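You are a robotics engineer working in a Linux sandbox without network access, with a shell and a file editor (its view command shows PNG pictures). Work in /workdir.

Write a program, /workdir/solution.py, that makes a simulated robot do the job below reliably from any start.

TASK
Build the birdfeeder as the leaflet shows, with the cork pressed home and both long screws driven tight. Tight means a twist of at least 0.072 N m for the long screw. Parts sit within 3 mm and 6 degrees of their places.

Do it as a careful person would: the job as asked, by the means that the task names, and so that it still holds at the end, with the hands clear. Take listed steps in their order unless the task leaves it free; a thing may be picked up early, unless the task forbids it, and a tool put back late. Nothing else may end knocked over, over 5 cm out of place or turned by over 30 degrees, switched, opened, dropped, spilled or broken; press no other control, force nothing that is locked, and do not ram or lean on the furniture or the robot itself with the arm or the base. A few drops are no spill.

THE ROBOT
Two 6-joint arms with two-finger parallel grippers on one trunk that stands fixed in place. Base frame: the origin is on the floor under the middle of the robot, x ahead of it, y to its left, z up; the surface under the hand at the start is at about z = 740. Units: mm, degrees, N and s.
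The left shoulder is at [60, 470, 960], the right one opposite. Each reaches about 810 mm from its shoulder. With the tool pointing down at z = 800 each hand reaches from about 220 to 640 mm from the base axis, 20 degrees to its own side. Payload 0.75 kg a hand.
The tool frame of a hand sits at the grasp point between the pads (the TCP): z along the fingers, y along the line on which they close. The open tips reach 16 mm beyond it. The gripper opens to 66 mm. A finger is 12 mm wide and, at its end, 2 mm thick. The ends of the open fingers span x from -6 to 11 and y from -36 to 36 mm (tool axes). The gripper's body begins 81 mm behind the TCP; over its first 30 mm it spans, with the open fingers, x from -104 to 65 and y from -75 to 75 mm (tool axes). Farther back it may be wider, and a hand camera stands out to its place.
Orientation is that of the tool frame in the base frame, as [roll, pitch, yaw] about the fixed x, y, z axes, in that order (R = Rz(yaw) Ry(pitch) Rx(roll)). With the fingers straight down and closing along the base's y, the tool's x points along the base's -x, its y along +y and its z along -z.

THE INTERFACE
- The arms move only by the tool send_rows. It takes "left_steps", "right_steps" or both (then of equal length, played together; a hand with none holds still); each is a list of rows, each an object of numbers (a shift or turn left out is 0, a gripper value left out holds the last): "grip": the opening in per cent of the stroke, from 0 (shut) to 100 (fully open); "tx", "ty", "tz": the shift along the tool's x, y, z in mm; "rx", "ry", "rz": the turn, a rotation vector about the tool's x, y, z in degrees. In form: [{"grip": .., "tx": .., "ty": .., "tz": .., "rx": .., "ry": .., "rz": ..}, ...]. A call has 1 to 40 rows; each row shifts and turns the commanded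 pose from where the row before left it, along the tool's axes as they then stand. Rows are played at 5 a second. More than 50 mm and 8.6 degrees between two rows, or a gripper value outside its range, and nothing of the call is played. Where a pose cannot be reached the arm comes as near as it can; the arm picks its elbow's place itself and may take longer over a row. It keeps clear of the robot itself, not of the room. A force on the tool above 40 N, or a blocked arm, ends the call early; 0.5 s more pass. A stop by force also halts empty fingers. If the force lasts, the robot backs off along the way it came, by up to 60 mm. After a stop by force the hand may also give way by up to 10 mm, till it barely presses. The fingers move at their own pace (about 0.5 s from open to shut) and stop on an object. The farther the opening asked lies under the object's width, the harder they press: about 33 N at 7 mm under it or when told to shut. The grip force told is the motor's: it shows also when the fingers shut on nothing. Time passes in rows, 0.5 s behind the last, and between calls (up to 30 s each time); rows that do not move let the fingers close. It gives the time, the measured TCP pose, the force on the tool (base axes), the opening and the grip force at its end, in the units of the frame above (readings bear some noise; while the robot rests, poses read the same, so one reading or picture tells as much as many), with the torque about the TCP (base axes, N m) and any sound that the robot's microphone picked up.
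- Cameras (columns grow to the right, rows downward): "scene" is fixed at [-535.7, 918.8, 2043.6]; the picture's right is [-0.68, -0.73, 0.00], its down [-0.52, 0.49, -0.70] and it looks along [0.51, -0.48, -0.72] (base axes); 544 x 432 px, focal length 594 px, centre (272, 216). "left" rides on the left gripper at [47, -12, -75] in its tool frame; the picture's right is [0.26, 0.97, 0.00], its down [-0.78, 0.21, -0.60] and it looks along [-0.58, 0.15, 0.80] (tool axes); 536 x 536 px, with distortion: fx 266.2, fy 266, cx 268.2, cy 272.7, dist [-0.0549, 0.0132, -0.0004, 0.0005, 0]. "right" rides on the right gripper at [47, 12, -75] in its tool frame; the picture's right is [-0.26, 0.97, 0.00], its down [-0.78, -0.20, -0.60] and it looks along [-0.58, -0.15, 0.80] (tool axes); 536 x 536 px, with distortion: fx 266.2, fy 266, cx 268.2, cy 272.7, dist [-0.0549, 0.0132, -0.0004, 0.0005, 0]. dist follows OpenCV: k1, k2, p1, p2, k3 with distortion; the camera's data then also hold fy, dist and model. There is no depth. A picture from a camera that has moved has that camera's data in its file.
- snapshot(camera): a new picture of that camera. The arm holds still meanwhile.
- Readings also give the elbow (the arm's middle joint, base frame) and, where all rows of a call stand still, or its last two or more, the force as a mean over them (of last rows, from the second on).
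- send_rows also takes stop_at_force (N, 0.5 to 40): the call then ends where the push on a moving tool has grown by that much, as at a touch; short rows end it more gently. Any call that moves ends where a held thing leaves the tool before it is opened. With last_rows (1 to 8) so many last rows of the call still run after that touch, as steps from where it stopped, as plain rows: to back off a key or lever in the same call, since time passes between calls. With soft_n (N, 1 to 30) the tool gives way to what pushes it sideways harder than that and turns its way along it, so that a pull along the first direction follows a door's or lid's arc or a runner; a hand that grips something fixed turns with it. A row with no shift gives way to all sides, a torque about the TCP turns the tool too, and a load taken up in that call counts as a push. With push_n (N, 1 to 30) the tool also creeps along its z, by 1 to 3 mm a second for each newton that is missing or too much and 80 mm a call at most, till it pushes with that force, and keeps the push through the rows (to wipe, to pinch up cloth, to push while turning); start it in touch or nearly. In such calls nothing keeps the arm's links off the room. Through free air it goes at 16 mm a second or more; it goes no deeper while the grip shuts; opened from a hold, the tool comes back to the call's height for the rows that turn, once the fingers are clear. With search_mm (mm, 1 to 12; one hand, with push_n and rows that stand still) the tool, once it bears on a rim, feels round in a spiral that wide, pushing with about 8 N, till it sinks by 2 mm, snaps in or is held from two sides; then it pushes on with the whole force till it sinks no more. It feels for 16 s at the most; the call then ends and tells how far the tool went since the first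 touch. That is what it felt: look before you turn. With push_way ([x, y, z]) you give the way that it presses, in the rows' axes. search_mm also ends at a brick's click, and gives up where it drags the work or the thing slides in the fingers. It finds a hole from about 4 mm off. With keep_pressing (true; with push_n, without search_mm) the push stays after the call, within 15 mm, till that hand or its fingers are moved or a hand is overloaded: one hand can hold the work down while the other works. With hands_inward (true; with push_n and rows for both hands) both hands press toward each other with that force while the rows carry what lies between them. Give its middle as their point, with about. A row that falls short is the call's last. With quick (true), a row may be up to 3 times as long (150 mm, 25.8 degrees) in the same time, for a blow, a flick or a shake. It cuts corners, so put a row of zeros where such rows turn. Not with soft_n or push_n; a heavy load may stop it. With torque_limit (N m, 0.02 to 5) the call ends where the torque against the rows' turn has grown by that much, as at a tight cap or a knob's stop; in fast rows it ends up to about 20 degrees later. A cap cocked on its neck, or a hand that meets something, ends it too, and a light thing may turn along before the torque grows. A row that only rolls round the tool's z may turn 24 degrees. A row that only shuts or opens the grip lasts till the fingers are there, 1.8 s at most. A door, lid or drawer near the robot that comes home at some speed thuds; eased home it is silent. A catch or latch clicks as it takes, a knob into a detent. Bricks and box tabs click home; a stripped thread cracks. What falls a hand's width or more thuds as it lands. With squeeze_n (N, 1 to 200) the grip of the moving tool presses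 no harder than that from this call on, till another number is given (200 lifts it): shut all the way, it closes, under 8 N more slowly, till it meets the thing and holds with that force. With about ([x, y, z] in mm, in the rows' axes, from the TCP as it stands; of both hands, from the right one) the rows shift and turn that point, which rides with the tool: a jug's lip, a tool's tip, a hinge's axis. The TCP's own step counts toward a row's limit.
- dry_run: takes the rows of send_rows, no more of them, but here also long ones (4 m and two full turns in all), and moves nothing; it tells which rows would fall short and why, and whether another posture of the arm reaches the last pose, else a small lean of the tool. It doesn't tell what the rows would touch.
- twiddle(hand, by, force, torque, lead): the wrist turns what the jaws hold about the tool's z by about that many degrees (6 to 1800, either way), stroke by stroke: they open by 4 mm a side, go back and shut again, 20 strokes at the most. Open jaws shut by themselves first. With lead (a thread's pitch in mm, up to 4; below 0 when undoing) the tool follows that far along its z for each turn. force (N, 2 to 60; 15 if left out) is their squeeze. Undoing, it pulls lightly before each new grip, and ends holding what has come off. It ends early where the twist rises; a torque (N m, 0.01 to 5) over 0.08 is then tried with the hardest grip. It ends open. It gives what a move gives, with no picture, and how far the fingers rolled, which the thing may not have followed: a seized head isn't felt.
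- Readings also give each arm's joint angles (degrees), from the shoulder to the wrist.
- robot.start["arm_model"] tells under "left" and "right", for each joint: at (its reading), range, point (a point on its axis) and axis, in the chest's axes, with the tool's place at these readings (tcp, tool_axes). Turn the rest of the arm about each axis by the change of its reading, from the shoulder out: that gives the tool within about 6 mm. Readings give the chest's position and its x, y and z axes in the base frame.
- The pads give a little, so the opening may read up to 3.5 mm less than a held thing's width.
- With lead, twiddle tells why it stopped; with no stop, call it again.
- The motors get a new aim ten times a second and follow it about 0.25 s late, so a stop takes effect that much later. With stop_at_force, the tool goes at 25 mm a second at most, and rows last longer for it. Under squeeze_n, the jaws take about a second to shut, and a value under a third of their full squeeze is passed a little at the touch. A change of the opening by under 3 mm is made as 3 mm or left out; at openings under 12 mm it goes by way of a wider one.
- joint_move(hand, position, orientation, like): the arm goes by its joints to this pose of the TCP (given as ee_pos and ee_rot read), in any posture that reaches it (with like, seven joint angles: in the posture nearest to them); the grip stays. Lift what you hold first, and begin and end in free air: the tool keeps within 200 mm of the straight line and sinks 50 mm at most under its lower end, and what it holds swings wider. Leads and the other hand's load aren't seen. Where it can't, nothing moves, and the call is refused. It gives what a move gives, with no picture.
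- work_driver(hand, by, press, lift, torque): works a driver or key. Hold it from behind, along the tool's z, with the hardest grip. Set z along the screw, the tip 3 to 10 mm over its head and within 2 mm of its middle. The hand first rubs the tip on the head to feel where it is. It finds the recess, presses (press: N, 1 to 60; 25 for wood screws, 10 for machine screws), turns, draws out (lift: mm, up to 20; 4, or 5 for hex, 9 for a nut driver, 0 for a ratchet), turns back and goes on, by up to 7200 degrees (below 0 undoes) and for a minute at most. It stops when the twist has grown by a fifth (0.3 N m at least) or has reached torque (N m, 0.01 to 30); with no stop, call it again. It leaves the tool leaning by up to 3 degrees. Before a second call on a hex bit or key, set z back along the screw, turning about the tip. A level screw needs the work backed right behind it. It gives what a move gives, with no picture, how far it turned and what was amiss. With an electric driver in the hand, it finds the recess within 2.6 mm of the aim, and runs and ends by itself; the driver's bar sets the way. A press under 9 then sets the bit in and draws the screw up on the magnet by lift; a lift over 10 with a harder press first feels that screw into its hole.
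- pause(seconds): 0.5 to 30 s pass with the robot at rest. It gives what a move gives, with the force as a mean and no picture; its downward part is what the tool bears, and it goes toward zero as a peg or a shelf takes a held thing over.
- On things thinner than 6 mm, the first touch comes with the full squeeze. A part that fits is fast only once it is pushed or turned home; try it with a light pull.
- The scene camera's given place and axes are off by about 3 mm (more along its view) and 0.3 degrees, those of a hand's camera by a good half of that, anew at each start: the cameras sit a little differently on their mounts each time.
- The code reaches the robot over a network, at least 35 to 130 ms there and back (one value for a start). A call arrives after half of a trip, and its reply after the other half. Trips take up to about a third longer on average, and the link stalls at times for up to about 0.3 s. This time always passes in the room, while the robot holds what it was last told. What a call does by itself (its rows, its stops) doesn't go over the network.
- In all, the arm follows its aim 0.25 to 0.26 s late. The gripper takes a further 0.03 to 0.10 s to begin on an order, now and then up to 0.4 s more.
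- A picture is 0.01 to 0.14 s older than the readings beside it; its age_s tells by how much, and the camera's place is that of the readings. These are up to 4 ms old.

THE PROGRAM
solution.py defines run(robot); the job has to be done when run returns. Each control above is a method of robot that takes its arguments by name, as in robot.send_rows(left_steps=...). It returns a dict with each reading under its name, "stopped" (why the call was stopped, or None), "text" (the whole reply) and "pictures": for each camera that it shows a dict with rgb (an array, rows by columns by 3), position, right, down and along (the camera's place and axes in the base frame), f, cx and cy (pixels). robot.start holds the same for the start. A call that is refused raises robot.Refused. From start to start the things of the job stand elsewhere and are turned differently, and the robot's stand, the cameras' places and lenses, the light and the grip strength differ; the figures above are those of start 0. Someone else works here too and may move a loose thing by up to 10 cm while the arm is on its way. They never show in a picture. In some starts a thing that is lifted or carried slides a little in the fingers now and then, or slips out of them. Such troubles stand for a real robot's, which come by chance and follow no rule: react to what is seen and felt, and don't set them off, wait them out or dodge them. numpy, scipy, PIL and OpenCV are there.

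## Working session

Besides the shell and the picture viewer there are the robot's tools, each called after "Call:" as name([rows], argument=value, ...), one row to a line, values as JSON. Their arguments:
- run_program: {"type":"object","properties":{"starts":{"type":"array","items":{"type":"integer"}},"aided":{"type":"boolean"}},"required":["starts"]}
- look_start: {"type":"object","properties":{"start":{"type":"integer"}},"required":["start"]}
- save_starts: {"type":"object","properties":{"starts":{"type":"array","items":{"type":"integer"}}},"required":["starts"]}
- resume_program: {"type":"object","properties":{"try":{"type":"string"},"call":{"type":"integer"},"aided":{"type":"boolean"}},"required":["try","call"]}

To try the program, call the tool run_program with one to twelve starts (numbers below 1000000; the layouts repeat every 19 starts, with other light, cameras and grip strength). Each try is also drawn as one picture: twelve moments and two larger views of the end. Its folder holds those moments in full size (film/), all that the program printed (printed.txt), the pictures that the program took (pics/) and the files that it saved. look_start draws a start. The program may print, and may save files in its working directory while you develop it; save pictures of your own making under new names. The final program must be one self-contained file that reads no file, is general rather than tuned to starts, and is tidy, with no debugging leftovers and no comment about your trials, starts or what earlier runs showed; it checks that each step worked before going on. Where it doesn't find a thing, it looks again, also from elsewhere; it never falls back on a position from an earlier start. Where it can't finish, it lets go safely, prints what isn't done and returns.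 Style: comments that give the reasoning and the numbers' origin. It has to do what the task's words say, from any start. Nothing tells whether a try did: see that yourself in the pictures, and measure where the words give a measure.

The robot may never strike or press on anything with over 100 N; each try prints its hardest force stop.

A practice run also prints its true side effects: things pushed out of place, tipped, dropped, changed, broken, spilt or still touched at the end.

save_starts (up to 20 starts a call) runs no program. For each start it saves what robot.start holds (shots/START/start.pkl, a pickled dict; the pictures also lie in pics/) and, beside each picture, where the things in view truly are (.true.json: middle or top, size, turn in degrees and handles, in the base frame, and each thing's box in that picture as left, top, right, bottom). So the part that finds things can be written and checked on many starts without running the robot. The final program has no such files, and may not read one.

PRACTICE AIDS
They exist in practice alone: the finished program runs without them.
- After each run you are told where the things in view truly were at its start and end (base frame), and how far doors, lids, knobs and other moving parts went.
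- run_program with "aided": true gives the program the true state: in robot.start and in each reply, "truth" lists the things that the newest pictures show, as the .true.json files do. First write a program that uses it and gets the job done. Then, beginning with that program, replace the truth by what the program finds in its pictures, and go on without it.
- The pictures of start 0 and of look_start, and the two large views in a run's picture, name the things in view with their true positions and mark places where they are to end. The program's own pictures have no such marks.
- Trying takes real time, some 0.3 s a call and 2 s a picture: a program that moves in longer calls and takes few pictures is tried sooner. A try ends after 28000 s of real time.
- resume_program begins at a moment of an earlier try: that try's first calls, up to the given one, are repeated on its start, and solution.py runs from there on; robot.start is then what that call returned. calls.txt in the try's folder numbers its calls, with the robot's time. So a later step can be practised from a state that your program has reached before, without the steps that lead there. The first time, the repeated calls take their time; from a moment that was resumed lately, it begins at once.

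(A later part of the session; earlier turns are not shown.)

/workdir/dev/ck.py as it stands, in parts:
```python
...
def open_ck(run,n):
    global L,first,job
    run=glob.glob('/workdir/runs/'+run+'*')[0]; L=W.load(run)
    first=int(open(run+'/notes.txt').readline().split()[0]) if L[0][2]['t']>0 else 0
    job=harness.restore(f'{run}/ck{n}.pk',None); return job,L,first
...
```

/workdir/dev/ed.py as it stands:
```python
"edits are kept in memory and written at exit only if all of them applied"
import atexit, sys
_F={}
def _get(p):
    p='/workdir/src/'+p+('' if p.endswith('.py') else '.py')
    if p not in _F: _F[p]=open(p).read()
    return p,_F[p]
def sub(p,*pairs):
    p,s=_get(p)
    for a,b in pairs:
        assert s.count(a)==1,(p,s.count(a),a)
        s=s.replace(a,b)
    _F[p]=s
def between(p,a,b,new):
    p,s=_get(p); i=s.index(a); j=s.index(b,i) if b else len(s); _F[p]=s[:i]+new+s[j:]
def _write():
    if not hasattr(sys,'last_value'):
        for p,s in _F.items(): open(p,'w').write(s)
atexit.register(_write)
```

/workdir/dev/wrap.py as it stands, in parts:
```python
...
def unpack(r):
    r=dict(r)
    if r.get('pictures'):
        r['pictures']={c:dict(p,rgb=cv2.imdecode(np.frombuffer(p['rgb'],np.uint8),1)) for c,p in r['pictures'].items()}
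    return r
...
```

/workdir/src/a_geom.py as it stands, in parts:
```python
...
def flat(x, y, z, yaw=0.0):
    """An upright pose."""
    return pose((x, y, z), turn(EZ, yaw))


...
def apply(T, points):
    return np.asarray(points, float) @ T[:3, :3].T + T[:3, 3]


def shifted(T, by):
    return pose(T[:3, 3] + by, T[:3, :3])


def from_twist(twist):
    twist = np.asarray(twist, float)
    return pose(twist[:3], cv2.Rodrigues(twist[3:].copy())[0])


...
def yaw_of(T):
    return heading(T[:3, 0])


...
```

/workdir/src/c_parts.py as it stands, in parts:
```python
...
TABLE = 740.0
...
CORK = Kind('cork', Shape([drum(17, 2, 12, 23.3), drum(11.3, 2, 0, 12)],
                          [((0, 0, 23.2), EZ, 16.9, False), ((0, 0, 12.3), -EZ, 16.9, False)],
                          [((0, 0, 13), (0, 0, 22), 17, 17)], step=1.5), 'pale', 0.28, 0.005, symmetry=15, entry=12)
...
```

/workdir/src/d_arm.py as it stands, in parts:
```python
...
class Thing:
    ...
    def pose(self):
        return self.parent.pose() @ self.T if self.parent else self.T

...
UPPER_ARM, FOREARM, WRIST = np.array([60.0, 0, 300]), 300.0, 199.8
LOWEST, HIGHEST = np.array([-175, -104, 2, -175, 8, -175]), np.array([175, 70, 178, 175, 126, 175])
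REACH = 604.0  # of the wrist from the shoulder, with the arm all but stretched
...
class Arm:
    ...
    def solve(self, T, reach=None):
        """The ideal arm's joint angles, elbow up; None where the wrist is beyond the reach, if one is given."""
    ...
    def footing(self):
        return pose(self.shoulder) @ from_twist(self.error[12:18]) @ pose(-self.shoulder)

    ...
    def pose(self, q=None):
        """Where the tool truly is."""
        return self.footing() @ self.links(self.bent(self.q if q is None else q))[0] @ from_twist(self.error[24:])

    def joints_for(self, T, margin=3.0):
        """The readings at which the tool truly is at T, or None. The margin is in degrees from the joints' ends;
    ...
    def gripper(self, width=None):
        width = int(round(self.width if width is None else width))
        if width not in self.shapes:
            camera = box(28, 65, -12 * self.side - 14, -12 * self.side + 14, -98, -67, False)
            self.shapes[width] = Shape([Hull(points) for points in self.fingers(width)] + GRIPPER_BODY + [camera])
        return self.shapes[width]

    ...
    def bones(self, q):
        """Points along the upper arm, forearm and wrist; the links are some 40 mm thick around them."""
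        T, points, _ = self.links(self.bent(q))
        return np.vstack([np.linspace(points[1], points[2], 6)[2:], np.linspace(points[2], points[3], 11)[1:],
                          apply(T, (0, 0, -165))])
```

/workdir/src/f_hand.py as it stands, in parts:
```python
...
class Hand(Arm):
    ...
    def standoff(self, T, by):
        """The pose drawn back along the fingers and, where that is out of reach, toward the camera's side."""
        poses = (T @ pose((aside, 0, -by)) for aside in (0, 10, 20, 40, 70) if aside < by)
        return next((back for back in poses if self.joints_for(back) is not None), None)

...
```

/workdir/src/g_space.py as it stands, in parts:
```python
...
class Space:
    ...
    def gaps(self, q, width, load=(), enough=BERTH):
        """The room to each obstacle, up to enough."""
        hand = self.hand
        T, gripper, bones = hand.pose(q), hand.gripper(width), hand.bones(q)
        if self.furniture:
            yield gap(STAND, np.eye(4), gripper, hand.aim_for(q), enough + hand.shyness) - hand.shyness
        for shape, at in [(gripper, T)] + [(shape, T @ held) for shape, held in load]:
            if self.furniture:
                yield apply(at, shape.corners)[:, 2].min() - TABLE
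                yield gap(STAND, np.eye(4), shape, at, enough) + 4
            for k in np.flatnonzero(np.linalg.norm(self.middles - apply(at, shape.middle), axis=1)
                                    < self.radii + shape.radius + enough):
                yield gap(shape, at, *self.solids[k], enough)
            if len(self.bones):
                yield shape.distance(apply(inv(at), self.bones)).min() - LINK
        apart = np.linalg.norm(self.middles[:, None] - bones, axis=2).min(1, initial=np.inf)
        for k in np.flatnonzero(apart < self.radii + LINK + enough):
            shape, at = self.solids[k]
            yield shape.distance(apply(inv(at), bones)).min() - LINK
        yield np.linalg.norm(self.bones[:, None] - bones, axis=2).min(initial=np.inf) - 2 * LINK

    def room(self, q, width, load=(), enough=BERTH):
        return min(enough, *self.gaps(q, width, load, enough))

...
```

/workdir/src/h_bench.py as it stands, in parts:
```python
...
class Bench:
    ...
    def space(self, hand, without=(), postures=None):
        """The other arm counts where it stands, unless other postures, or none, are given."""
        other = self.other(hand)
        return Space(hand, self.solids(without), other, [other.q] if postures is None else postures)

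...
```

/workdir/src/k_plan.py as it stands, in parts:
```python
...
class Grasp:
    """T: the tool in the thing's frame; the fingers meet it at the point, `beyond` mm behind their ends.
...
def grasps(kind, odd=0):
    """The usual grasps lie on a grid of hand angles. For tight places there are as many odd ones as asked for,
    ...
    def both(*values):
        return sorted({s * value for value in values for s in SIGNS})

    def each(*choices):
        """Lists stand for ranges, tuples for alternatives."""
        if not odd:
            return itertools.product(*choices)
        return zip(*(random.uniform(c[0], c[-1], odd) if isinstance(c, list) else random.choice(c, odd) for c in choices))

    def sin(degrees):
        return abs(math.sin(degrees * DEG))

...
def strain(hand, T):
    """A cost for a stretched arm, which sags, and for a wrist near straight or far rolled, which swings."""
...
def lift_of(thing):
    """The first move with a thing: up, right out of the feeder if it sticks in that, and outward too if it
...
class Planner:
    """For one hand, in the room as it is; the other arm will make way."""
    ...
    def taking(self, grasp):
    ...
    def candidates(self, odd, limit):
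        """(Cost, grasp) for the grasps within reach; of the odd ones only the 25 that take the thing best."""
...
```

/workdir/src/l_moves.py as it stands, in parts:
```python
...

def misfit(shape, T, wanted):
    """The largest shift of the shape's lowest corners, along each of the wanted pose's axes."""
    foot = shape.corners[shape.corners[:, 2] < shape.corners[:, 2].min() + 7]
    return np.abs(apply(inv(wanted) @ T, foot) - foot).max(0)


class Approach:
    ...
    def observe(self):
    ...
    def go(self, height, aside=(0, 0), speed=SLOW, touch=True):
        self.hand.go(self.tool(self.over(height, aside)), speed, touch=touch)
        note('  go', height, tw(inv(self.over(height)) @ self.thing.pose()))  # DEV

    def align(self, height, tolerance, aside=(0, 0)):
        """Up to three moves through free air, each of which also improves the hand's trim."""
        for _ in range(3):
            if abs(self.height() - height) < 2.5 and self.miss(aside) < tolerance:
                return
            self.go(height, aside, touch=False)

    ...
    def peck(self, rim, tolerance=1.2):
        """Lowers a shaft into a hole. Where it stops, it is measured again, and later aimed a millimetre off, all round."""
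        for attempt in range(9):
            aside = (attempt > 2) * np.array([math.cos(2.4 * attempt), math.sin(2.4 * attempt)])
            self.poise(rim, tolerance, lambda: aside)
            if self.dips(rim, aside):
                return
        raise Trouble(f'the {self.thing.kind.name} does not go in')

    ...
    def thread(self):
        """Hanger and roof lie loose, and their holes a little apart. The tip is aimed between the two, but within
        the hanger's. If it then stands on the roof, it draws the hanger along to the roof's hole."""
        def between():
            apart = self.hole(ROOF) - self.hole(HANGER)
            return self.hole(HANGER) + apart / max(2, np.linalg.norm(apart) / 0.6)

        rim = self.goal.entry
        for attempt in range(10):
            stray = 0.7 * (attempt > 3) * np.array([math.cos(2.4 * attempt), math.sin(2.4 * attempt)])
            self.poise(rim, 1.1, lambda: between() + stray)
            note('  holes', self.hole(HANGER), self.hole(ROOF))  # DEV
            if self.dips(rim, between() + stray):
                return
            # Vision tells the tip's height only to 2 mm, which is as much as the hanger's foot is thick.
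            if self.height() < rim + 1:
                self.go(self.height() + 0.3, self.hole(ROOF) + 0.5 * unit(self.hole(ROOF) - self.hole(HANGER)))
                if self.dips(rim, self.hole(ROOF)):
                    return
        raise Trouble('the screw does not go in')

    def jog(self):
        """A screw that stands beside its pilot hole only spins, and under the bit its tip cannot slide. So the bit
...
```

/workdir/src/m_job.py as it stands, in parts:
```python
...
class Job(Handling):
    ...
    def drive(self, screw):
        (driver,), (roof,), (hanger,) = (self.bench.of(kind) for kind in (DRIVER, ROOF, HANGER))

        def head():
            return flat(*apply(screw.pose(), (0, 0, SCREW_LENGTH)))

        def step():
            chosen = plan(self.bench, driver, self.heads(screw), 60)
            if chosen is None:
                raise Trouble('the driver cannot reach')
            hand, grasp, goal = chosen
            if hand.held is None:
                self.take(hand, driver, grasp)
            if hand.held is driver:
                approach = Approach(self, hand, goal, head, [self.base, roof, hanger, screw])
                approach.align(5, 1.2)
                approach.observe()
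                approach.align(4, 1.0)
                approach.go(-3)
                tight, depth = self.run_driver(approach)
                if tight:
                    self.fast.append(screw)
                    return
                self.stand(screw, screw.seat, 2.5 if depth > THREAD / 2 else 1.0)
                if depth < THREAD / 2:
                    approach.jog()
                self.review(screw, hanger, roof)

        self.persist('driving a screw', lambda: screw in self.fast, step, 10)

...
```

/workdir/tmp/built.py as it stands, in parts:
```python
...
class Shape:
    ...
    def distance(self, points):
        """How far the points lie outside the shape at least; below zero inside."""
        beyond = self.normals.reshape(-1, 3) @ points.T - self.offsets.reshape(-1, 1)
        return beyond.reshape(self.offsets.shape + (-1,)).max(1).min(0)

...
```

```bash
cd /workdir && python -c "print((30+0.8)-0.8>=30, (22+0.8)-0.8>=22)"; sed -n '1,/^def watch_points/p' src/k_plan.py; sed -n '286,322p' runs/055_start159/notes.txt | cut -c1-160
```

```text
True True


# ----------------------------------------------------------------------------
# Plans: which hand takes a thing by which grasp, so that it can also put it in its place.
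# ----------------------------------------------------------------------------
HOVER = 22.0   # mm over the entry at which a carried part is first measured
LOOK = 55.0    # mm farther back than just clear, from where a thing is first looked at


class Grasp:
    """T: the tool in the thing's frame; the fingers meet it at the point, `beyond` mm behind their ends.
    size: its width there. depth: how far the fingers must draw back to be clear of it. A flat thing
    that is taken askew is held by two edges only: that does for setting it aside, not for seating it."""

    def __init__(self, point, yaw, pitch, roll, size, opening, depth, cost=0.0, beyond=0.0, round_=False):
        self.contact = TIP - beyond * EZ
        self.T = pose(point, facing(yaw, pitch, roll)) @ pose(-self.contact)
        self.size, self.opening, self.depth = size, opening, depth / math.cos(pitch * DEG)
        self.cost = cost + (pitch / 28) ** 2 + (roll / (16 if round_ else 6)) ** 2
        self.rough = abs(roll) > 6 and not round_

    def holds(self, width):
        """The opening reads up to 3.5 mm less than a held thing's width."""
        return max(self.size - (12 if self.rough else 4.5), 0.6) < width < self.size + 3


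@functools.lru_cache(None)
def grasps(kind, odd=0):
    """The usual grasps lie on a grid of hand angles. For tight places there are as many odd ones as asked for,
    drawn from between its lines, with the fingers less wide open. The fingers' ends are 10 mm wide, so a
    pitched hand is raised by 5 mm times the pitch's sine."""
    random = np.random.default_rng(odd)

    def both(*values):
        return sorted({s * value for value in values for s in SIGNS})

    def each(*choices):
        """Lists stand for ranges, tuples for alternatives."""
        if not odd:
            return itertools.product(*choices)
        return zip(*(random.uniform(c[0], c[-1], odd) if isinstance(c, list) else random.choice(c, odd) for c in choices))

    def sin(degrees):
        return abs(math.sin(degrees * DEG))

    around, spare = both(*range(0, 181, 30)), [0, 6] if odd else [0]
    if kind is BASE:
        return ([Grasp((x, s * 71, 18.5 + 5 * sin(pitch)), yaw, pitch, 0, 8, 22, 18)
                 for x, s, yaw, pitch in each(both(0, 45), SIGNS, (0, 180), both(0, 15, 30))]
                + [Grasp((s * 106, y, 18.5 + 5 * sin(pitch)), yaw, pitch, 0, 8, 22, 18)
                   for y, s, yaw, pitch in each(both(30), SIGNS, (90, 270), both(0, 15, 30))])
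    if kind is WEDGE:
        # Rolled by over 12 degrees, the upper finger would meet the slope and ride up on it.
        return [Grasp((x, 0, max(7.3, 2 + (27.5 - less / 2) * sin(roll)) + 5 * sin(pitch)), yaw, pitch, roll, 40, 52 - less, 34,
                      cost=abs(x) / 10)
                for x, yaw, pitch, roll, less in each(both(0, 32), (0, 180), both(0, 10, 20, 30, 40), both(0, 4, 8, 12), spare)]
    if kind is PERCH:
        # The lower finger must stay off the table, which leaves less of it beyond the perch's axis.
        return [Grasp((x, 0, 0), yaw, pitch, roll, 12, opening, 18, cost=max(2 - beyond, 0) ** 2 + abs(x) / 30,
                      beyond=beyond, round_=True)
                for x, yaw, pitch, roll in each(both(75 if odd else 0), (0, 180), both(0, 12, 24), both(0, 8, 16, 24, 32))
                for opening in [max(24 - abs(roll) / 3.5, 17)]
                for beyond in [min(3.5, 5.3 - (opening / 2 + 1.5) * sin(roll) - 5 * sin(pitch))]]
    if kind is GABLE:
        return [Grasp((0, 0, 76), yaw, pitch, roll, 18, 36 - less, 33)
                for yaw, pitch, roll, less in each((90, 270), both(0, 10, 20, 30), both(0, 5), spare)]
    if kind is PANE:
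        return [Grasp((0, 0, 50), yaw, pitch, 0, 3, 20, 27) for yaw, pitch in each((0, 180), both(0, 15, 30))]
    if kind is ROOF:
        return [Grasp((0, 0, 32 + 5 * sin(pitch)), yaw, pitch, roll, 44, 58 - less, 19)
                for yaw, pitch, roll, less in each((0, 180), both(0, 12, 24, 34), both(0, 4), spare)]
    if kind is CORK:
        return [Grasp((0, 0, 13.5 + 5 * sin(pitch)), yaw, pitch, roll, 34, 49 - less, 19)
                for yaw, pitch, roll, less in each(around, both(0, 12, 24, 36), both(10 if odd else 0), spare)]
    if kind is HANGER:
        # By the ring's faces; or by its rim, which lets the hand lean across the hanger as well.
        return ([Grasp((0, 0, 39.5 + 5 * sin(pitch)), yaw, pitch, 0, 4.8, 22, 31)
                 for yaw, pitch in each((0, 180), both(0, 12, 24, 36, 45))]
                + [Grasp((0, 0, 49.7), yaw, pitch, roll, 25, 40 - less, 28, cost=3, round_=True,
                         beyond=min(7, 9.5 - (21.5 - less / 2) * sin(roll)))
                   for yaw, pitch, roll, less in each((90, 270), both(12, 24, 36, 45), both(20 if odd else 0), spare)])
    if kind is SCREW:
        # From the side, under the head, so that the pads hold the shaft itself; and with the camera on the
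        # lower side, since from above a finger hides the shaft.
        return [Grasp((0, 0, 108), yaw, pitch * s, 0, 4, 24, 22, cost=8 * (s < 0) - 2, beyond=7)
                for yaw, pitch, s in each(around, [40, 55], SIGNS)]
    # The driver, by its pads; from right behind, unless only a leaning hand can draw it out.
    return [Grasp((0, 0, 138 + abs(pitch) / 3), yaw, pitch, 0, 42, 64, 90, cost=abs(pitch) / 4)
            for pitch, yaw in each([0] if not odd else both(16), (-90, 90))]


def likenesses(kind):
    """The turns of a thing that make no difference to it."""
    if kind is PERCH:
        return [pose(axes=turn(EZ, yaw) @ turn(EX, roll)) for yaw in (0, 180) for roll in range(-32, 33, 8)]
    return [flat(0, 0, 0, yaw) for yaw in range(0, 360, max(kind.symmetry, 30))]


# Seats leave half a millimetre of play and the arms scatter by more, so a part goes in as by hand: tilted
# and off to one side, one corner first, which then slides to the seat's wall and leads the rest. The
# arm's springiness keeps the forces at a few newtons.
# For each kind: its long axis, the height below which it is safely in, and its poses over the seat as
# (shift along, shift across at the low end and at the high end, height of each end, roll in degrees).
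STROKES = {
    WEDGE: (EX, 3.8, ((3, 2.5, 2.5, 12, 19, 3), (3, 2.5, 2.5, 5.5, 12.5, 3), (-3, 2.5, 2.5, 5.5, 12.5, 3),
                      (-2, 2.5, 2.5, 2, 2, 3), (-1, -3, -3, 2, 2, 3), (0, 0, 0, 0, 0, 0))),
    PERCH: (EX, 5.0, ((3.5, 0, 0, 13, 22, 0), (3.5, 0, 0, 4, 13, 0), (-3.5, 0, 0, 4, 13, 0), (-2, 0, 0, 1, 2, 0),
                      (0, 0, 0, 0, 0, 0))),
    GABLE: (EY, 3.0, ((3, 2.5, 2.5, 12, 19.5, 3), (3, 2.5, 2.5, 6, 13.5, 3), (3, -3, -3, 5.5, 13, 3),
                      (-3, -1, -1, 5, 12.5, 1.5), (-2, 0, 0, 2, 4, 0), (0, 0, 0, -2, -2, 0))),
    # A gable leans outward under a tenth of a newton and falls back by itself. So each end of a pane is
    # lowered clear of its gable, pushed against the face beside the groove, and swept sideways till the
    # groove falls onto it. The first end pushes its gable 7 mm out of the way to let the second down.
    PANE: (EX, 63.0, ((9, 3.5, 3.5, 78, 92, 0), (9, 3.5, 3.5, 63, 80, 0), (2, 3.5, 3.5, 63, 80, 0), (2, -3.5, 0, 63, 80, 0),
                      (-8, 0, 4, 62, 79, 0), (-8, 0, 4, 60, 62, 0), (-1, 0, 4, 60, 61, 0), (-1, 0, -4, 60, 60, 0),
                      (0, 0, 0, 57, 57, 0))),
}


@functools.lru_cache(None)
def stroke(kind, sign):
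    """The part's poses in its seat's frame; the sign tells which end goes first."""
    axis, _, rows = STROKES[kind]
    along, across, length = sign * axis, np.cross(EZ, axis), 2 * kind.shape.half @ axis
    poses = []
    for shift, low_y, high_y, low_z, high_z, roll in rows:
        low, high = across * low_y + EZ * low_z, across * high_y + EZ * high_z
        axes = turn(np.cross(along, high - low), 1 / DEG / length) @ turn(np.cross(across, EZ), roll)
        poses.append(pose(shift * along + (low + high) / 2, axes))
    return poses


class Goal:
    """Where a thing is let go: `short` mm over the pose T, after it has come down by `entry`.
    seat: that place in the base's frame, if it is one of the feeder's. kept: a tool is not let go there."""

    def __init__(self, T, entry, seat=None, likeness=np.eye(4), short=0.0, cost=0.0, kept=False):
        self.T, self.entry, self.seat, self.likeness, self.short = T, entry, seat, likeness, short
        self.cost, self.kept = cost, kept


def strain(hand, T):
    """A cost for a stretched arm, which sags, and for a wrist near straight or far rolled, which swings."""
    span = np.linalg.norm(T[:3, 3] - WRIST * T[:3, 2] - hand.shoulder)
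    q = hand.joints_for(T) if span < REACH + 5 else None
    if q is None:
        return math.inf
    return (max(span - 550, 0) / 30) ** 2 + (max(30 - q[4], 0) / 12) ** 2 + (max(abs(q[3]) - 60, 0) / 30) ** 2


def lift_of(thing):
    """The first move with a thing: up, right out of the feeder if it sticks in that, and outward too if it
    lies at the stand's edge."""
    kind, lift = thing.kind, thing.kind.lift
    if isinstance(thing.parent, Thing) and thing.parent.kind is BASE:
        lift = max(SEATS[kind][0][2, 3] + kind.entry + 10 - thing.T[2, 3], 25)
    return lift * EZ + max(195 - thing.pose()[0, 3], 0) * EX


class Planner:
    """For one hand, in the room as it is; the other arm will make way."""

    def __init__(self, bench, hand, thing):
        self.hand, self.thing, self.memory = hand, thing, {}
        self.before, self.after = bench.space(hand, postures=[]), bench.space(hand, [thing], postures=[])

    def crowding(self, space, legs):
        """legs: (tool pose or None, opening, load)."""
        cost = 0.0
        for T, width, load in legs:
            q = None if T is None else self.hand.joints_for(T)
            cost += math.inf if q is None else space.crowding(q, width, load)
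            if cost == math.inf:
                break
        return cost

    def taking(self, grasp):
        if grasp not in self.memory:
            hand, T = self.hand, self.thing.pose() @ grasp.T
            cost = self.crowding(self.before, [(T, grasp.opening, ())] + [
                (hand.standoff(T, grasp.depth + more), width, ())
                for more, width in ((0, grasp.opening), (LOOK / 2, (grasp.opening + OPENING) / 2), (LOOK, OPENING))])
            if cost < math.inf:
                lifted = shifted(T, lift_of(self.thing))
                cost += self.crowding(self.after, [(lifted, grasp.size, ())]) + max(strain(hand, lifted) - strain(hand, T), 0)
            self.memory[grasp] = cost
        return self.memory[grasp]

    def candidates(self, odd, limit):
        """(Cost, grasp) for the grasps within reach; of the odd ones only the 25 that take the thing best."""
        costs = [(grasp.cost + strain(self.hand, self.thing.pose() @ grasp.T), grasp) for grasp in grasps(self.thing.kind, odd)]
        costs = sorted((option for option in costs if option[0] < limit), key=lambda option: option[0])
        if not odd:
            return costs
        kept = []
        for cost, grasp in costs:
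            if cost < limit and cost + self.taking(grasp) < limit:
                kept = sorted(kept + [(cost, grasp)], key=lambda option: option[0] + self.taking(option[1]))[:25]
                limit = kept[-1][0] + self.taking(kept[-1][1]) if len(kept) == 25 else limit
        return kept

    def placing(self, grasp, held, goal):
        # A thing that is already held, and lower than was meant, has to go somewhere: it may drop 3 mm.
        T = shifted(goal.T @ held, (goal.short + 3 * (self.hand.held is self.thing)) * EZ)
        key = (np.rint(T[:3] * (20, 20, 20, 1)) + 0.0).tobytes()
        if key not in self.memory:
            opening, load = min(grasp.opening, grasp.size + 10), [(self.thing.shape, inv(held))]
            legs = [(T, opening, ()), (shifted(goal.T @ held, (goal.entry + HOVER) * EZ), grasp.size, load)]
            if not goal.kept:
                legs.append((self.hand.standoff(T, grasp.depth + 10), opening, ()))
            self.memory[key] = self.crowding(self.after, legs)
            if goal.seat is not None and self.thing.kind in STROKES:
                start, tool = goal.T @ inv(goal.likeness), goal.likeness @ held
                self.memory[key] += min(max(strain(self.hand, start @ move @ tool) for move in stroke(self.thing.kind, sign))
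                                        for sign in SIGNS) / 2
        return self.memory[key]


def plan(bench, thing, goals, limit):
    """The hand, grasp and goal of least cost, or None. A thing that is held already keeps its grasp. The
    odd grasps come in where the usual ones cost over 10, and ten times as many where none takes the thing."""
    holder = thing.parent if thing.parent in bench.hands else None
    planners, best = [Planner(bench, hand, thing) for hand in ([holder] if holder else bench.hands)], None
    for odd in (0, 2000, 20000):
        options = []
        for planner in planners:
            hand = planner.hand
            for cost, grasp in [(0, hand.grasp)] if holder else planner.candidates(odd, limit):
                held = inv(thing.T) if holder else grasp.T
                for goal in goals:
                    if goal.seat is None or not grasp.rough:
                        hover = shifted(goal.T @ held, (goal.entry + HOVER) * EZ)
                        swing = angle_between(hover[:3, 0], (thing.pose() @ held)[:3, 0]) / 400
                        options.append((cost + goal.cost + strain(hand, hover) + swing, planner, grasp, held, goal))
        for cost, planner, grasp, held, goal in sorted(options, key=lambda option: option[0]):
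            if cost >= limit:
                break
            cost += 0 if holder else planner.taking(grasp)
            if cost < limit:
                cost += planner.placing(grasp, held, goal)
            if cost < limit:
                best, limit = (planner.hand, grasp, goal), cost
        if holder or limit <= 10 or odd and options:
            break
    if best: note('plan', thing.kind.name, best[0].name, 'cost', float(limit), 'grasp', tw(inv(DOWN_T) @ best[1].T)[3:], 'odd' * (best[1] not in grasps(thing.kind, 0)), 'goal', best[2].T[:3, 3], yaw_of(best[2].T), best[2].short)  # DEV
    return best


def watch_points(bench, watcher, thing, T, anchor, postures=None):
279  681 ===== the cork
279  681 plan cork right cost 5.17 grasp [ -3.1 -11.7 -29.9]  goal [342.6 24.3 862.2] 28.94 0
283  693   see r cork  170 [-0.26 2.28 0.01 -0.  0.  0.02]
283  693   slide cork 145 11 [-6. -0.]
285  696   see r cork  0 [0. 0. 0. 0. 0. 0.]
285  696 ===== the cork
291  708 still cork 0.01
291  708 find cork 0.4726755 0.40 [ 700.5 -115.2 740. ] 0.00
291  708 TROUBLE the cork it is out of reach
291  708 ===== the cork
297  724 still cork 0.47
297  724 TROUBLE the cork it is out of reach
297  724 ===== the cork
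306  740 still cork 0.51
306  740 TROUBLE the cork it is out of reach
306  740 ===== the cork
314  756 still cork 0.48
314  756 find cork 0.49842426 0.48 [ 700.1 -115.2 740. ] 0.00
320  767 still cork 0.52
320  767 find cork 0.5617059 0.52 [ 700.6 -115.5 740. ] -0.00
361  848 still cork 0.52
361  848 find cork 0.53288496 0.52 [ 700.2 -115.2 740. ] -0.00
361  848 TROUBLE the cork the cork is lost
361  848 ===== the cork
372  871 still cork 0.55
372  871 TROUBLE the cork it is out of reach
372  871 ===== the cork
380  892 still cork 0.55
380  892 TROUBLE the cork it is out of reach
380  892 ===== the cork
389  912 still cork 0.52
389  912 TROUBLE the cork it is out of reach
389  912 ===== the cork
401  934 still cork 0.55
401  934 TROUBLE the cork it is out of reach
401  934 ===== the cork
```

```bash
cd /workdir && cat dev/ck.py | head -30; cat > tmp/t.py <<'EOF'
exec(open('dev/ck.py').read())
job,L,first=open_ck('055_start161',479)
b=job.bench
print(b.left.shyness, b.right.shyness, (30+b.left.shyness)-b.left.shyness)
sp=b.space(b.left)
print(b.left.q, sp.room(b.left.q, 66, enough=30), sorted(sp.gaps(b.left.q,66,(),30))[:4])
for t in b.things: print(t.kind.name, t.pose()[:3,3].round(0), t.lost)
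EOF
python tmp/t.py; grep -n "^def gap" -A22 src/b_shape.py
```

```text
"load a checkpoint offline: job, L, first = open_ck('019',438); view(n) gives the picture of call n as a View"
import sys; sys.path.insert(0,'/workdir/dev')
import sol, harness, wrap as W
from sol import *
def open_ck(run,n):
    global L,first,job
    run=glob.glob('/workdir/runs/'+run+'*')[0]; L=W.load(run)
    first=int(open(run+'/notes.txt').readline().split()[0]) if L[0][2]['t']>0 else 0
    job=harness.restore(f'{run}/ck{n}.pk',None); return job,L,first
def view(n):
    (nm,p),=W.unpack(L[n-first][2])['pictures'].items(); h=getattr(job.bench,nm)
    w=next(l[2][nm+'_grip_width'] for l in L[n-first::-1] if nm+'_grip_width' in l[2])
    return View(h,p,h.solve(given_pose(p)@inv(h.mount)),w)
def crop(v,things,centre,r=40,size=480,draw=True):
    c=v.lens.project(apply(inv(v.pose()),[centre]))[0]; sc=size/(2*r)
    M=np.array([[-sc,0,size/2+sc*c[0]],[0,-sc,size/2+sc*c[1]]])
    im=cv2.warpAffine(np.clip(v.image,0,255).astype(np.uint8)[:,:,::-1],M,(size,size),flags=cv2.INTER_CUBIC)
    for i,t in enumerate(things if draw else []):
        T=inv(v.pose())@t.pose(); rows=v.visible(t.shape,T,job.bench.screens(v,t)[:-1])
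        for u,w in v.lens.project(apply(T,rows[:,:3]))@M[:,:2].T+M[:,2]:
            cv2.circle(im,(int(round(u)),int(round(w))),2,[(0,255,255),(255,255,0),(0,0,255),(255,0,255)][i%4],-1)
    return im
5.3 4.5 29.999999999999996
[ 52.31  34.49  92.34  39.13  30.62 -73.77] 29.999999999999996 [np.float64(29.999999999999996), 30, 30, 30]
base [ 339. -161.  740.] False
leaflet [663. 262. 740.] False
roof [ 340. -160.  832.] False
driver [ 343. -233.  898.] False
driver block [ 477. -426.  740.] False
hand driver [ 477. -468.  740.] False
screw block [ 476. -237.  740.] False
screw [341. -86. 754.] False
screw [ 337. -236.  753.] False
perch rack [263. 239. 740.] False
gable [ 337. -236.  756.] False
gable [341. -85. 756.] False
wedge [ 339. -161.  757.] False
pane rack [433. 215. 740.] False
pane [ 303. -160.  778.] False
pane [ 375. -162.  778.] False
perch [ 246. -159.  756.] False
perch [ 433. -163.  756.] False
cork [ 339. -160.  863.] False
hanger [ 340. -160.  875.] False
136:def gap(a, Ta, b, Tb, enough=25.0):
137-    """The room between two shapes, up to enough. Two convex bodies meet with an edge in the other."""
138-    between = inv(Ta) @ Tb
139-    if np.linalg.norm(apply(between, b.middle) - a.middle) > a.radius + b.radius + enough:
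140-        return enough
141-    for shape, other, T in ((a, b, between), (b, a, inv(between))):
142-        points = shape.near(apply(T, other.wire), max(enough, 0))
143-        if len(points):
144-            enough = min(enough, shape.distance(points).min())
145-    return enough
```

```bash
cd /workdir && cat > tmp/e.py <<'EOF'
exec(open('dev/ed.py').read())
sub('g_space.py', ("enough + hand.shyness) - hand.shyness", "enough + hand.shyness + 1) - hand.shyness"))
sub('k_plan.py', ('''        return [Grasp((0, 0, 13.5 + 5 * sin(pitch)), yaw, pitch, roll, 34, 49 - less, 19)
                for yaw, pitch, roll, less in each(around, both(0, 12, 24, 36), both(10 if odd else 0), spare)]
''', '''        # A hand that leans far to reach it has to get past its axis, or the pads squeeze it out.
        return [Grasp((0, 0, 13.5 + 5 * sin(pitch)), yaw, pitch, roll, 34, 49 - less, 19, beyond=max(abs(pitch) - 36, 0) / 5)
                for yaw, pitch, roll, less in each(around, both(0, 12, 24, 36, 46, 56), both(10 if odd else 0), spare)]
'''))
sub('l_moves.py', ('''def misfit(shape''', '''def scout(attempt, after):
    """Nothing for the first attempts; then unit shifts all round, each the golden angle on from the last."""
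    return (attempt > after) * np.array([math.cos(2.4 * attempt), math.sin(2.4 * attempt)])


def misfit(shape'''),
 ("aside = (attempt > 2) * np.array([math.cos(2.4 * attempt), math.sin(2.4 * attempt)])", "aside = scout(attempt, 2)"),
 ("stray = 0.7 * (attempt > 3) * np.array([math.cos(2.4 * attempt), math.sin(2.4 * attempt)])", "stray = 0.7 * scout(attempt, 3)"))
sub('m_job.py', ('''        (driver,), (roof,), (hanger,) = (self.bench.of(kind) for kind in (DRIVER, ROOF, HANGER))
''', '''        """A bit that sinks all the way and meets no twist has come down beside the head. After two such
        misses the aim is led round, by as much as the recess catches."""
        (driver,), (roof,), (hanger,) = (self.bench.of(kind) for kind in (DRIVER, ROOF, HANGER))
        misses = []
'''),
('''                approach.align(5, 1.2)
                approach.observe()
                approach.align(4, 1.0)
                approach.go(-3)
''', '''                aside = 2.6 * scout(len(misses), 1)
                approach.align(5, 1.2, aside)
                approach.observe()
                approach.align(4, 1.0, aside)
                approach.go(-3, aside)
'''),
('''                    approach.jog()
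''', '''                    approach.jog()
                else:
                    misses.append(aside)
'''))
EOF
python tmp/e.py; cat > tmp/t.py <<'EOF'
exec(open('dev/ck.py').read())
import time
job,L,first=open_ck('055_start159',291)
b=job.bench
cork,=b.of(CORK); hanger,=b.of(HANGER)
cork.lost=False
sol.note=lambda *a:None
for thing,yaws in ((cork,[0]),(hanger,[0,45,90,135])):
  keep=thing.T.copy()
  for yaw in yaws:
    print(thing.kind.name,yaw)
    for y in (-60,-114,-180,-260):
        row=[]
        for x in (660,700,720,740,760,780):
            thing.T=flat(x,y,TABLE,yaw)@thing.kind.rests[0]
            pl=Planner(b,b.right,thing)
            c=sorted((cost+pl.taking(g),g.T[2,2]) for cost,g in pl.candidates(0,60))
            if not c or c[0][0]>60: c=sorted((cost+pl.taking(g),g.T[2,2]) for cost,g in pl.candidates(2000,60))
            row.append('%5.1f/%2.0f'%(c[0][0],math.degrees(math.acos(-c[0][1]))) if c and c[0][0]<60 else '   --   ')
        print(y,*row)
  thing.T=flat(400,-400,TABLE,0)@thing.kind.rests[0]
EOF
time python tmp/t.py
```

```text
cork 0
-60    --       --       --       --       --       --   
-114    --       --       --       --       --       --   
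-180   3.0/24   3.5/35   8.4/41    --       --       --   
-260   2.2/24   3.4/38    --       --       --       --   
hanger 0
-60    --       --       --       --       --       --   
-114   7.1/36    --       --       --       --       --   
-180   4.9/24   5.7/36   7.3/45    --       --       --   
-260   7.2/20    --       --       --       --       --   
hanger 45
-60    --       --       --       --       --       --   
-114   4.7/36    --       --       --       --       --   
-180   7.1/24    --       --       --       --       --   
-260   8.1/36   8.3/37   9.4/42    --       --       --   
hanger 90
-60   9.6/45    --       --       --       --       --   
-114  12.1/45  10.6/45    --       --       --       --   
-180   7.2/24   7.8/39   8.8/44    --       --       --   
-260   6.7/23   7.8/39   8.9/44    --       --       --   
hanger 135
-60   9.5/44    --       --       --       --       --   
-114   7.1/36   9.8/46    --       --       --       --   
-180   9.4/24   8.2/39   9.4/41    --       --       --   
-260   5.8/36    --       --       --       --       --   
real	0m16.992s
user	0m16.838s
sys	0m0.144s
```

```bash
cd /workdir && cat > tmp/t.py <<'EOF'
exec(open('dev/ck.py').read())
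import time
job,L,first=open_ck('055_start159',291)
b=job.bench
cork,=b.of(CORK)
for t in b.things: print(t.kind.name, t.pose()[:3,3].round(0), round(yaw_of(t.pose())), end='; ')
print(REACH, WRIST)
for h in b.hands:
  res=[]
  for g in grasps(CORK):
    T=cork.pose()@g.T
    s=strain(h,T)
    if s<60:
        q=h.joints_for(T)
        gaps={}
        gr=h.gripper(g.opening)
        for t in b.things:
            if t is not cork:
                gaps[t.kind.name]=min(gaps.get(t.kind.name,99),gap(gr,T,t.shape,t.pose(),25), t.shape.distance(apply(inv(t.pose()),h.bones(q))).min()-LINK)
        gaps['table']=apply(T,gr.corners)[:,2].min()-TABLE
        so=[h.joints_for(h.standoff(T,g.depth+m)) is not None for m in (0,27,55)]
        lf=h.joints_for(shifted(T,lift_of(cork))) is not None
        res.append((s+g.cost,tw(inv(DOWN_T)@g.T)[3:],round(math.degrees(math.acos(-T[2,2]))),{k:round(v,1) for k,v in gaps.items() if v<12},so,lf))
  for r in sorted(res,key=lambda r:r[0])[:14]: print(h.name,round(r[0],1),*r[1:])
print(CORK.lift)
EOF
time python tmp/t.py; grep -n "def joints_for" -A22 src/d_arm.py; grep -n "LEAFLET" -B1 -A3 src/c_parts.py
```

```text
base [343.  24. 740.] 89; leaflet [753. 215. 740.] -92; roof [343.  24. 832.] 89; driver [ 523. -337.  746.] 90; driver block [ 523. -378.  740.] 90; hand driver [ 523. -420.  740.] 90; screw block [ 528. -191.  740.] 90; screw [ 529. -216.  746.] 90; screw [ 528. -166.  746.] 90; perch rack [319. 289. 740.] 90; gable [345.  99. 756.] -91; gable [342. -51. 756.] 89; wedge [343.  25. 756.] 89; pane rack [489. 265. 740.] 90; pane [307.  25. 778.] 89; pane [380.  23. 778.] 89; perch [437.  22. 756.] 89; perch [249.  26. 756.] 89; cork [ 700. -115.  740.] 0; hanger [ 459. -310.  740.] 87; 604.0 199.8
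25
203:    def joints_for(self, T, margin=3.0):
204-        """The readings at which the tool truly is at T, or None. The margin is in degrees from the joints' ends;
205-        each also keeps the wrist 3 mm from the stretch, where the elbow swings far for every millimetre."""
206-        q = self.solve(inv(self.footing()) @ T @ inv(from_twist(self.error[24:])), REACH - 3 * min(margin, 4))
207-        if q is None:
208-            return None
209-        q = (q - self.error[:6]) / (1 + self.error[6:12] / 100)
210-        return q if (q > LOWEST + margin).all() and (q < HIGHEST - margin).all() and abs(q[3]) < 120 else None
211-
212-    def locate(self, q=None):
213-        q = self.q if q is None else q
214-        _, points, axes = self.links(self.bent(q))
215-        T, footing = self.pose(q), self.footing()
216-        joints = adjoint(footing) @ np.c_[np.cross(points, axes), axes].T * DEG
217-        J = np.zeros((6, Belief.SIZE))
218-        J[:, self.block] = np.c_[joints, joints * q / 100, adjoint(footing @ pose(self.shoulder)), np.zeros((6, 6)), adjoint(T)]
219-        return T, J
220-
221-    def camera_on_hand(self):
222-        return self.mount @ from_twist(self.error[18:24])
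223-
224-    def nudge(self, step):
225-        self.error += step
128-HAND_DRIVER = Kind('hand driver', Shape([drum(18, 2, 90, 197), drum(3, 2, 70, 90)]), 'pale', 1.0)
129:LEAFLET = Kind('leaflet', Shape([Prism([(-96, 0), (96, 0), (57, 265)], 0, -210, 210, False)], step=6,
130-                                lines=[((s * 211, -93, 5), (s * 211, 55, 261), (0, -0.87, 0.5), s * EX) for s in SIGNS]
131-                                + [((-211, -93.5, 4.5), (211, -93.5, 4.5), (0, -0.87, 0.5), (0, -0.87, 0.5))]),
132-               'grey', 0.3, symmetry=360)
real	0m0.668s
user	0m0.576s
sys	0m0.092s
```

```bash
cd /workdir && cat > tmp/t.py <<'EOF'
exec(open('dev/ck.py').read())
job,L,first=open_ck('055_start159',291)
b=job.bench; h=b.right
cork,=b.of(CORK)
print(h.shoulder, LOWEST, HIGHEST, h.error[:6].round(1), len(grasps(CORK)))
res=[]
for g in grasps(CORK):
    T=cork.pose()@g.T
    span = np.linalg.norm(T[:3, 3] - WRIST * T[:3, 2] - h.shoulder)
    q = h.solve(inv(h.footing()) @ T @ inv(from_twist(h.error[24:])), REACH - 9)
    res.append((round(span),round(math.degrees(math.acos(-T[2,2]))),None if q is None else q.round(0)))
for r in sorted(res,key=lambda r:r[0])[:14]: print(r)
EOF
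python tmp/t.py; grep -n "def solve" -A32 src/d_arm.py; grep -n "LOWEST" -B2 -A2 src/d_arm.py | head -20
```

```text
[  60. -470.  960.] [-175 -104    2 -175    8 -175] [175  70 178 175 126 175] [-0.6 -0.4 -0.2  1.2  1.7 -1.6] 143
(561, 56, array([ 29.,  65.,  56.,  21.,   3., 158.]))
(564, 56, array([ 29.,  65.,  54.,  14.,   4., -15.]))
(579, 46, array([ 29.,  67.,  46.,   2.,  21., 177.]))
(583, 46, array([29., 68., 43.,  2., 23., -3.]))
(590, 56, array([  38.,   73.,   39.,  -62.,   35., -100.]))
(590, 56, array([  38.,   73.,   39.,  -62.,   35., -100.]))
(592, 56, array([ 37.,  74.,  37., -60.,  35.,  78.]))
(594, 56, array([ 20.,  75.,  35.,  60.,  38., 100.]))
(596, 56, array([ 20.,  75.,  33.,  59.,  38., -77.]))
(603, 46, None)
(603, 36, None)
(603, 46, None)
(606, 46, None)
(606, 46, None)
180:    def solve(self, T, reach=None):
181-        """The ideal arm's joint angles, elbow up; None where the wrist is beyond the reach, if one is given."""
182-        x, y, z = T[:3, 3] - WRIST * T[:3, 2] - self.shoulder
183-        span, upper = math.sqrt(x * x + y * y + z * z), math.hypot(60, 300)
184-        if reach and not 120 < span < reach:
185-            return None
186-        azimuth, slope = math.atan2(y, x), math.atan2(math.hypot(x, y), z)
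187-        lower = slope - math.acos(min(1, (upper ** 2 + span ** 2 - FOREARM ** 2) / (2 * upper * span))) - math.atan2(60, 300)
188-        fore = slope + math.acos(min(1, (FOREARM ** 2 + span ** 2 - upper ** 2) / (2 * FOREARM * span)))
189-        R = (rotation_z(azimuth) @ rotation_y(fore)).T @ T[:3, :3]
190-        return np.array([-self.side * azimuth, lower, fore - lower, -self.side * math.atan2(R[1, 2], R[0, 2]),
191-                         math.acos(np.clip(R[2, 2], -1, 1)), -self.side * math.atan2(R[2, 1], -R[2, 0])]) / DEG
192-
193-    def footing(self):
194-        return pose(self.shoulder) @ from_twist(self.error[12:18]) @ pose(-self.shoulder)
195-
196-    def bent(self, q):
197-        return q + self.error[:6] + self.error[6:12] * q / 100
198-
199-    def pose(self, q=None):
200-        """Where the tool truly is."""
201-        return self.footing() @ self.links(self.bent(self.q if q is None else q))[0] @ from_twist(self.error[24:])
202-
203-    def joints_for(self, T, margin=3.0):
204-        """The readings at which the tool truly is at T, or None. The margin is in degrees from the joints' ends;
205-        each also keeps the wrist 3 mm from the stretch, where the elbow swings far for every millimetre."""
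206-        q = self.solve(inv(self.footing()) @ T @ inv(from_twist(self.error[24:])), REACH - 3 * min(margin, 4))
207-        if q is None:
208-            return None
209-        q = (q - self.error[:6]) / (1 + self.error[6:12] / 100)
210-        return q if (q > LOWEST + margin).all() and (q < HIGHEST - margin).all() and abs(q[3]) < 120 else None
211-
212-    def locate(self, q=None):
114-# ----------------------------------------------------------------------------
115-UPPER_ARM, FOREARM, WRIST = np.array([60.0, 0, 300]), 300.0, 199.8
116:LOWEST, HIGHEST = np.array([-175, -104, 2, -175, 8, -175]), np.array([175, 70, 178, 175, 126, 175])
117-REACH = 604.0  # of the wrist from the shoulder, with the arm all but stretched
118-TIP = np.array([3.5, 0, 16])  # the middle of the fingers' ends
--
208-            return None
209-        q = (q - self.error[:6]) / (1 + self.error[6:12] / 100)
210:        return q if (q > LOWEST + margin).all() and (q < HIGHEST - margin).all() and abs(q[3]) < 120 else None
211-
212-    def locate(self, q=None):
```

```bash
cd /workdir && cat > tmp/t.py <<'EOF'
exec(open('dev/ck.py').read())
job,L,first=open_ck('055_start159',291)
b=job.bench; h=b.right
s=W.unpack(L[0][2]); print([j['range'] for j in s['arm_model']['right']['joints']] if 'joints' in s['arm_model']['right'] else s['arm_model']['right'])
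cork,=b.of(CORK)
pl=Planner(b,h,cork)
for odd in (2000,20000):
  res=[]
  for g in grasps(CORK,odd):
    T=cork.pose()@g.T
    s=strain(h,T)
    if s<60:
        q=h.joints_for(T)
        gaps={}
        gr=h.gripper(g.opening)
        for t in b.things:
            if t is not cork:
                gaps[t.kind.name]=min(gaps.get(t.kind.name,99),gap(gr,T,t.shape,t.pose(),25), t.shape.distance(apply(inv(t.pose()),h.bones(q))).min()-LINK)
        gaps['table']=apply(T,gr.corners)[:,2].min()-TABLE
        so=[h.joints_for(h.standoff(T,g.depth+m)) is not None for m in (0,27,55)]
        lf=h.joints_for(shifted(T,lift_of(cork))) is not None
        res.append((s+g.cost,q.round(0),round(math.degrees(math.acos(-T[2,2]))),{k:round(float(v),1) for k,v in gaps.items() if v<12},so,lf,pl.taking(g)))
  print(odd,len(res))
  for r in sorted(res,key=lambda r:-min(r[3].values(),default=12))[:8]: print(round(r[0],1),*r[1:])
EOF
python tmp/t.py; grep -n "def standoff" -A14 src/f_hand.py src/d_arm.py
```

```text
{'at': [50.42, 8.47, 0.0, 81.99, 0.03, 90.79, 50.1], 'range': [[-175.0, 175.0], [-104.0, 70.0], [0.0, 0.0], [2.0, 178.0], [-175.0, 175.0], [-105.0, 126.0], [-175.0, 175.0]], 'point': [[60.0, -470.0, -48.1], [60.0, -470.0, 0.0], [60.0, -470.0, 0.0], [125.7, -390.5, 287.9], [253.1, -236.4, 286.3], [316.9, -159.3, 285.5], [315.4, -161.1, 180.8]], 'axis': [[0.0, 0.0, 1.0], [-0.7707, 0.6372, 0.0], [0.0, 0.0, 0.0], [-0.7707, 0.6372, 0.0], [0.6372, 0.7707, -0.008], [-0.7707, 0.6372, 0.0005], [-0.0143, -0.0165, -0.9998]], 'slides': [False, False, False, False, False, False, False], 'tcp': [314.1, -162.6, 85.8], 'tool_axes': [[-0.9999, -0.0046, 0.0135], [-0.0048, 0.9999, -0.0164], [-0.0135, -0.0165, -0.9998]]}
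2000 6
5.5 [ 29.  66.  49.   5.  14. 172.] 48 {'screw block': -18.2, 'screw': -10.4, 'table': -7.8} [True, True, True] False inf
5.1 [ 29.  67.  48.  10.  17. 170.] 47 {'screw block': -19.2, 'screw': -6.5, 'table': -5.0} [True, True, True] True inf
6.0 [ 28.  66.  51.  18.  13. 160.] 50 {'screw block': -19.3, 'screw': -12.0, 'table': -12.1} [True, True, True] True inf
7.1 [ 26.  67.  54.  68.  12. 101.] 56 {'driver': 9.3, 'screw block': -8.8, 'screw': -17.3, 'table': -29.1} [True, True, True] True inf
6.6 [  32.   66.   52.  -40.   12. -130.] 52 {'screw block': -19.7, 'screw': -30.7, 'table': -17.5} [True, True, True] True inf
5.8 [  33.   67.   51.  -44.   14. -127.] 52 {'screw block': -20.2, 'screw': -31.0, 'table': -16.9} [True, True, True] True inf
src/f_hand.py:143:    def standoff(self, T, by):
src/f_hand.py-144-        """The pose drawn back along the fingers and, where that is out of reach, toward the camera's side."""
src/f_hand.py-145-        poses = (T @ pose((aside, 0, -by)) for aside in (0, 10, 20, 40, 70) if aside < by)
src/f_hand.py-146-        return next((back for back in poses if self.joints_for(back) is not None), None)
src/f_hand.py-147-
src/f_hand.py-148-    def go(self, goal, speed=STEADY, width=None, touch=False):
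src/f_hand.py-149-        path = None if goal is None else self.straight(self.pose(), goal)
src/f_hand.py-150-        if path is None:
src/f_hand.py-151-            raise Trouble(f'the {self.name} arm cannot reach')
src/f_hand.py-152-        self.follow(path, speed, width, touch)
src/f_hand.py-153-
src/f_hand.py-154-    def firm_way(self, point=TIP):
src/f_hand.py-155-        """The way to aim so that the springy joints press the point straight down; both in the tool's axes."""
src/f_hand.py-156-        T, points, axes = self.links(self.q)
src/f_hand.py-157-        moves = np.cross(axes, apply(T, point) - points)Traceback (most recent call last):
  File "/workdir/tmp/t.py", line 20, in <module>
    so=[h.joints_for(h.standoff(T,g.depth+m)) is not None for m in (0,27,55)]
        ~~~~~~~~~~~~^^^^^^^^^^^^^^^^^^^^^^^^^
  File "/workdir/src/d_arm.py", line 206, in joints_for
    q = self.solve(inv(self.footing()) @ T @ inv(from_twist(self.error[24:])), REACH - 3 * min(margin, 4))
                   ~~~~~~~~~~~~~~~~~~~~^~~
ValueError: matmul: Input operand 1 does not have enough dimensions (has 0, gufunc core with signature (n?,k),(k,m?)->(n?,m?) requires 1)
```

```bash
cd /workdir && cat > tmp/e.py <<'EOF'
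exec(open('dev/ed.py').read())
sub('k_plan.py', ("both(0, 12, 24, 36, 46, 56), both(10", "both(0, 12, 24, 36, 45), both(10"), ("max(abs(pitch) - 36, 0) / 5)", "max(abs(pitch) - 36, 0) / 4)"))
EOF
python tmp/e.py; cat > tmp/t.py <<'EOF'
exec(open('dev/ck.py').read())
job,L,first=open_ck('055_start161',479)
b=job.bench
print(b.space(b.left).room(b.left.q, 66, enough=30), scout(0,1), scout(2,1))
EOF
python tmp/t.py
```

```text
30 [0. 0.] [ 0.09 -1.  ]
```

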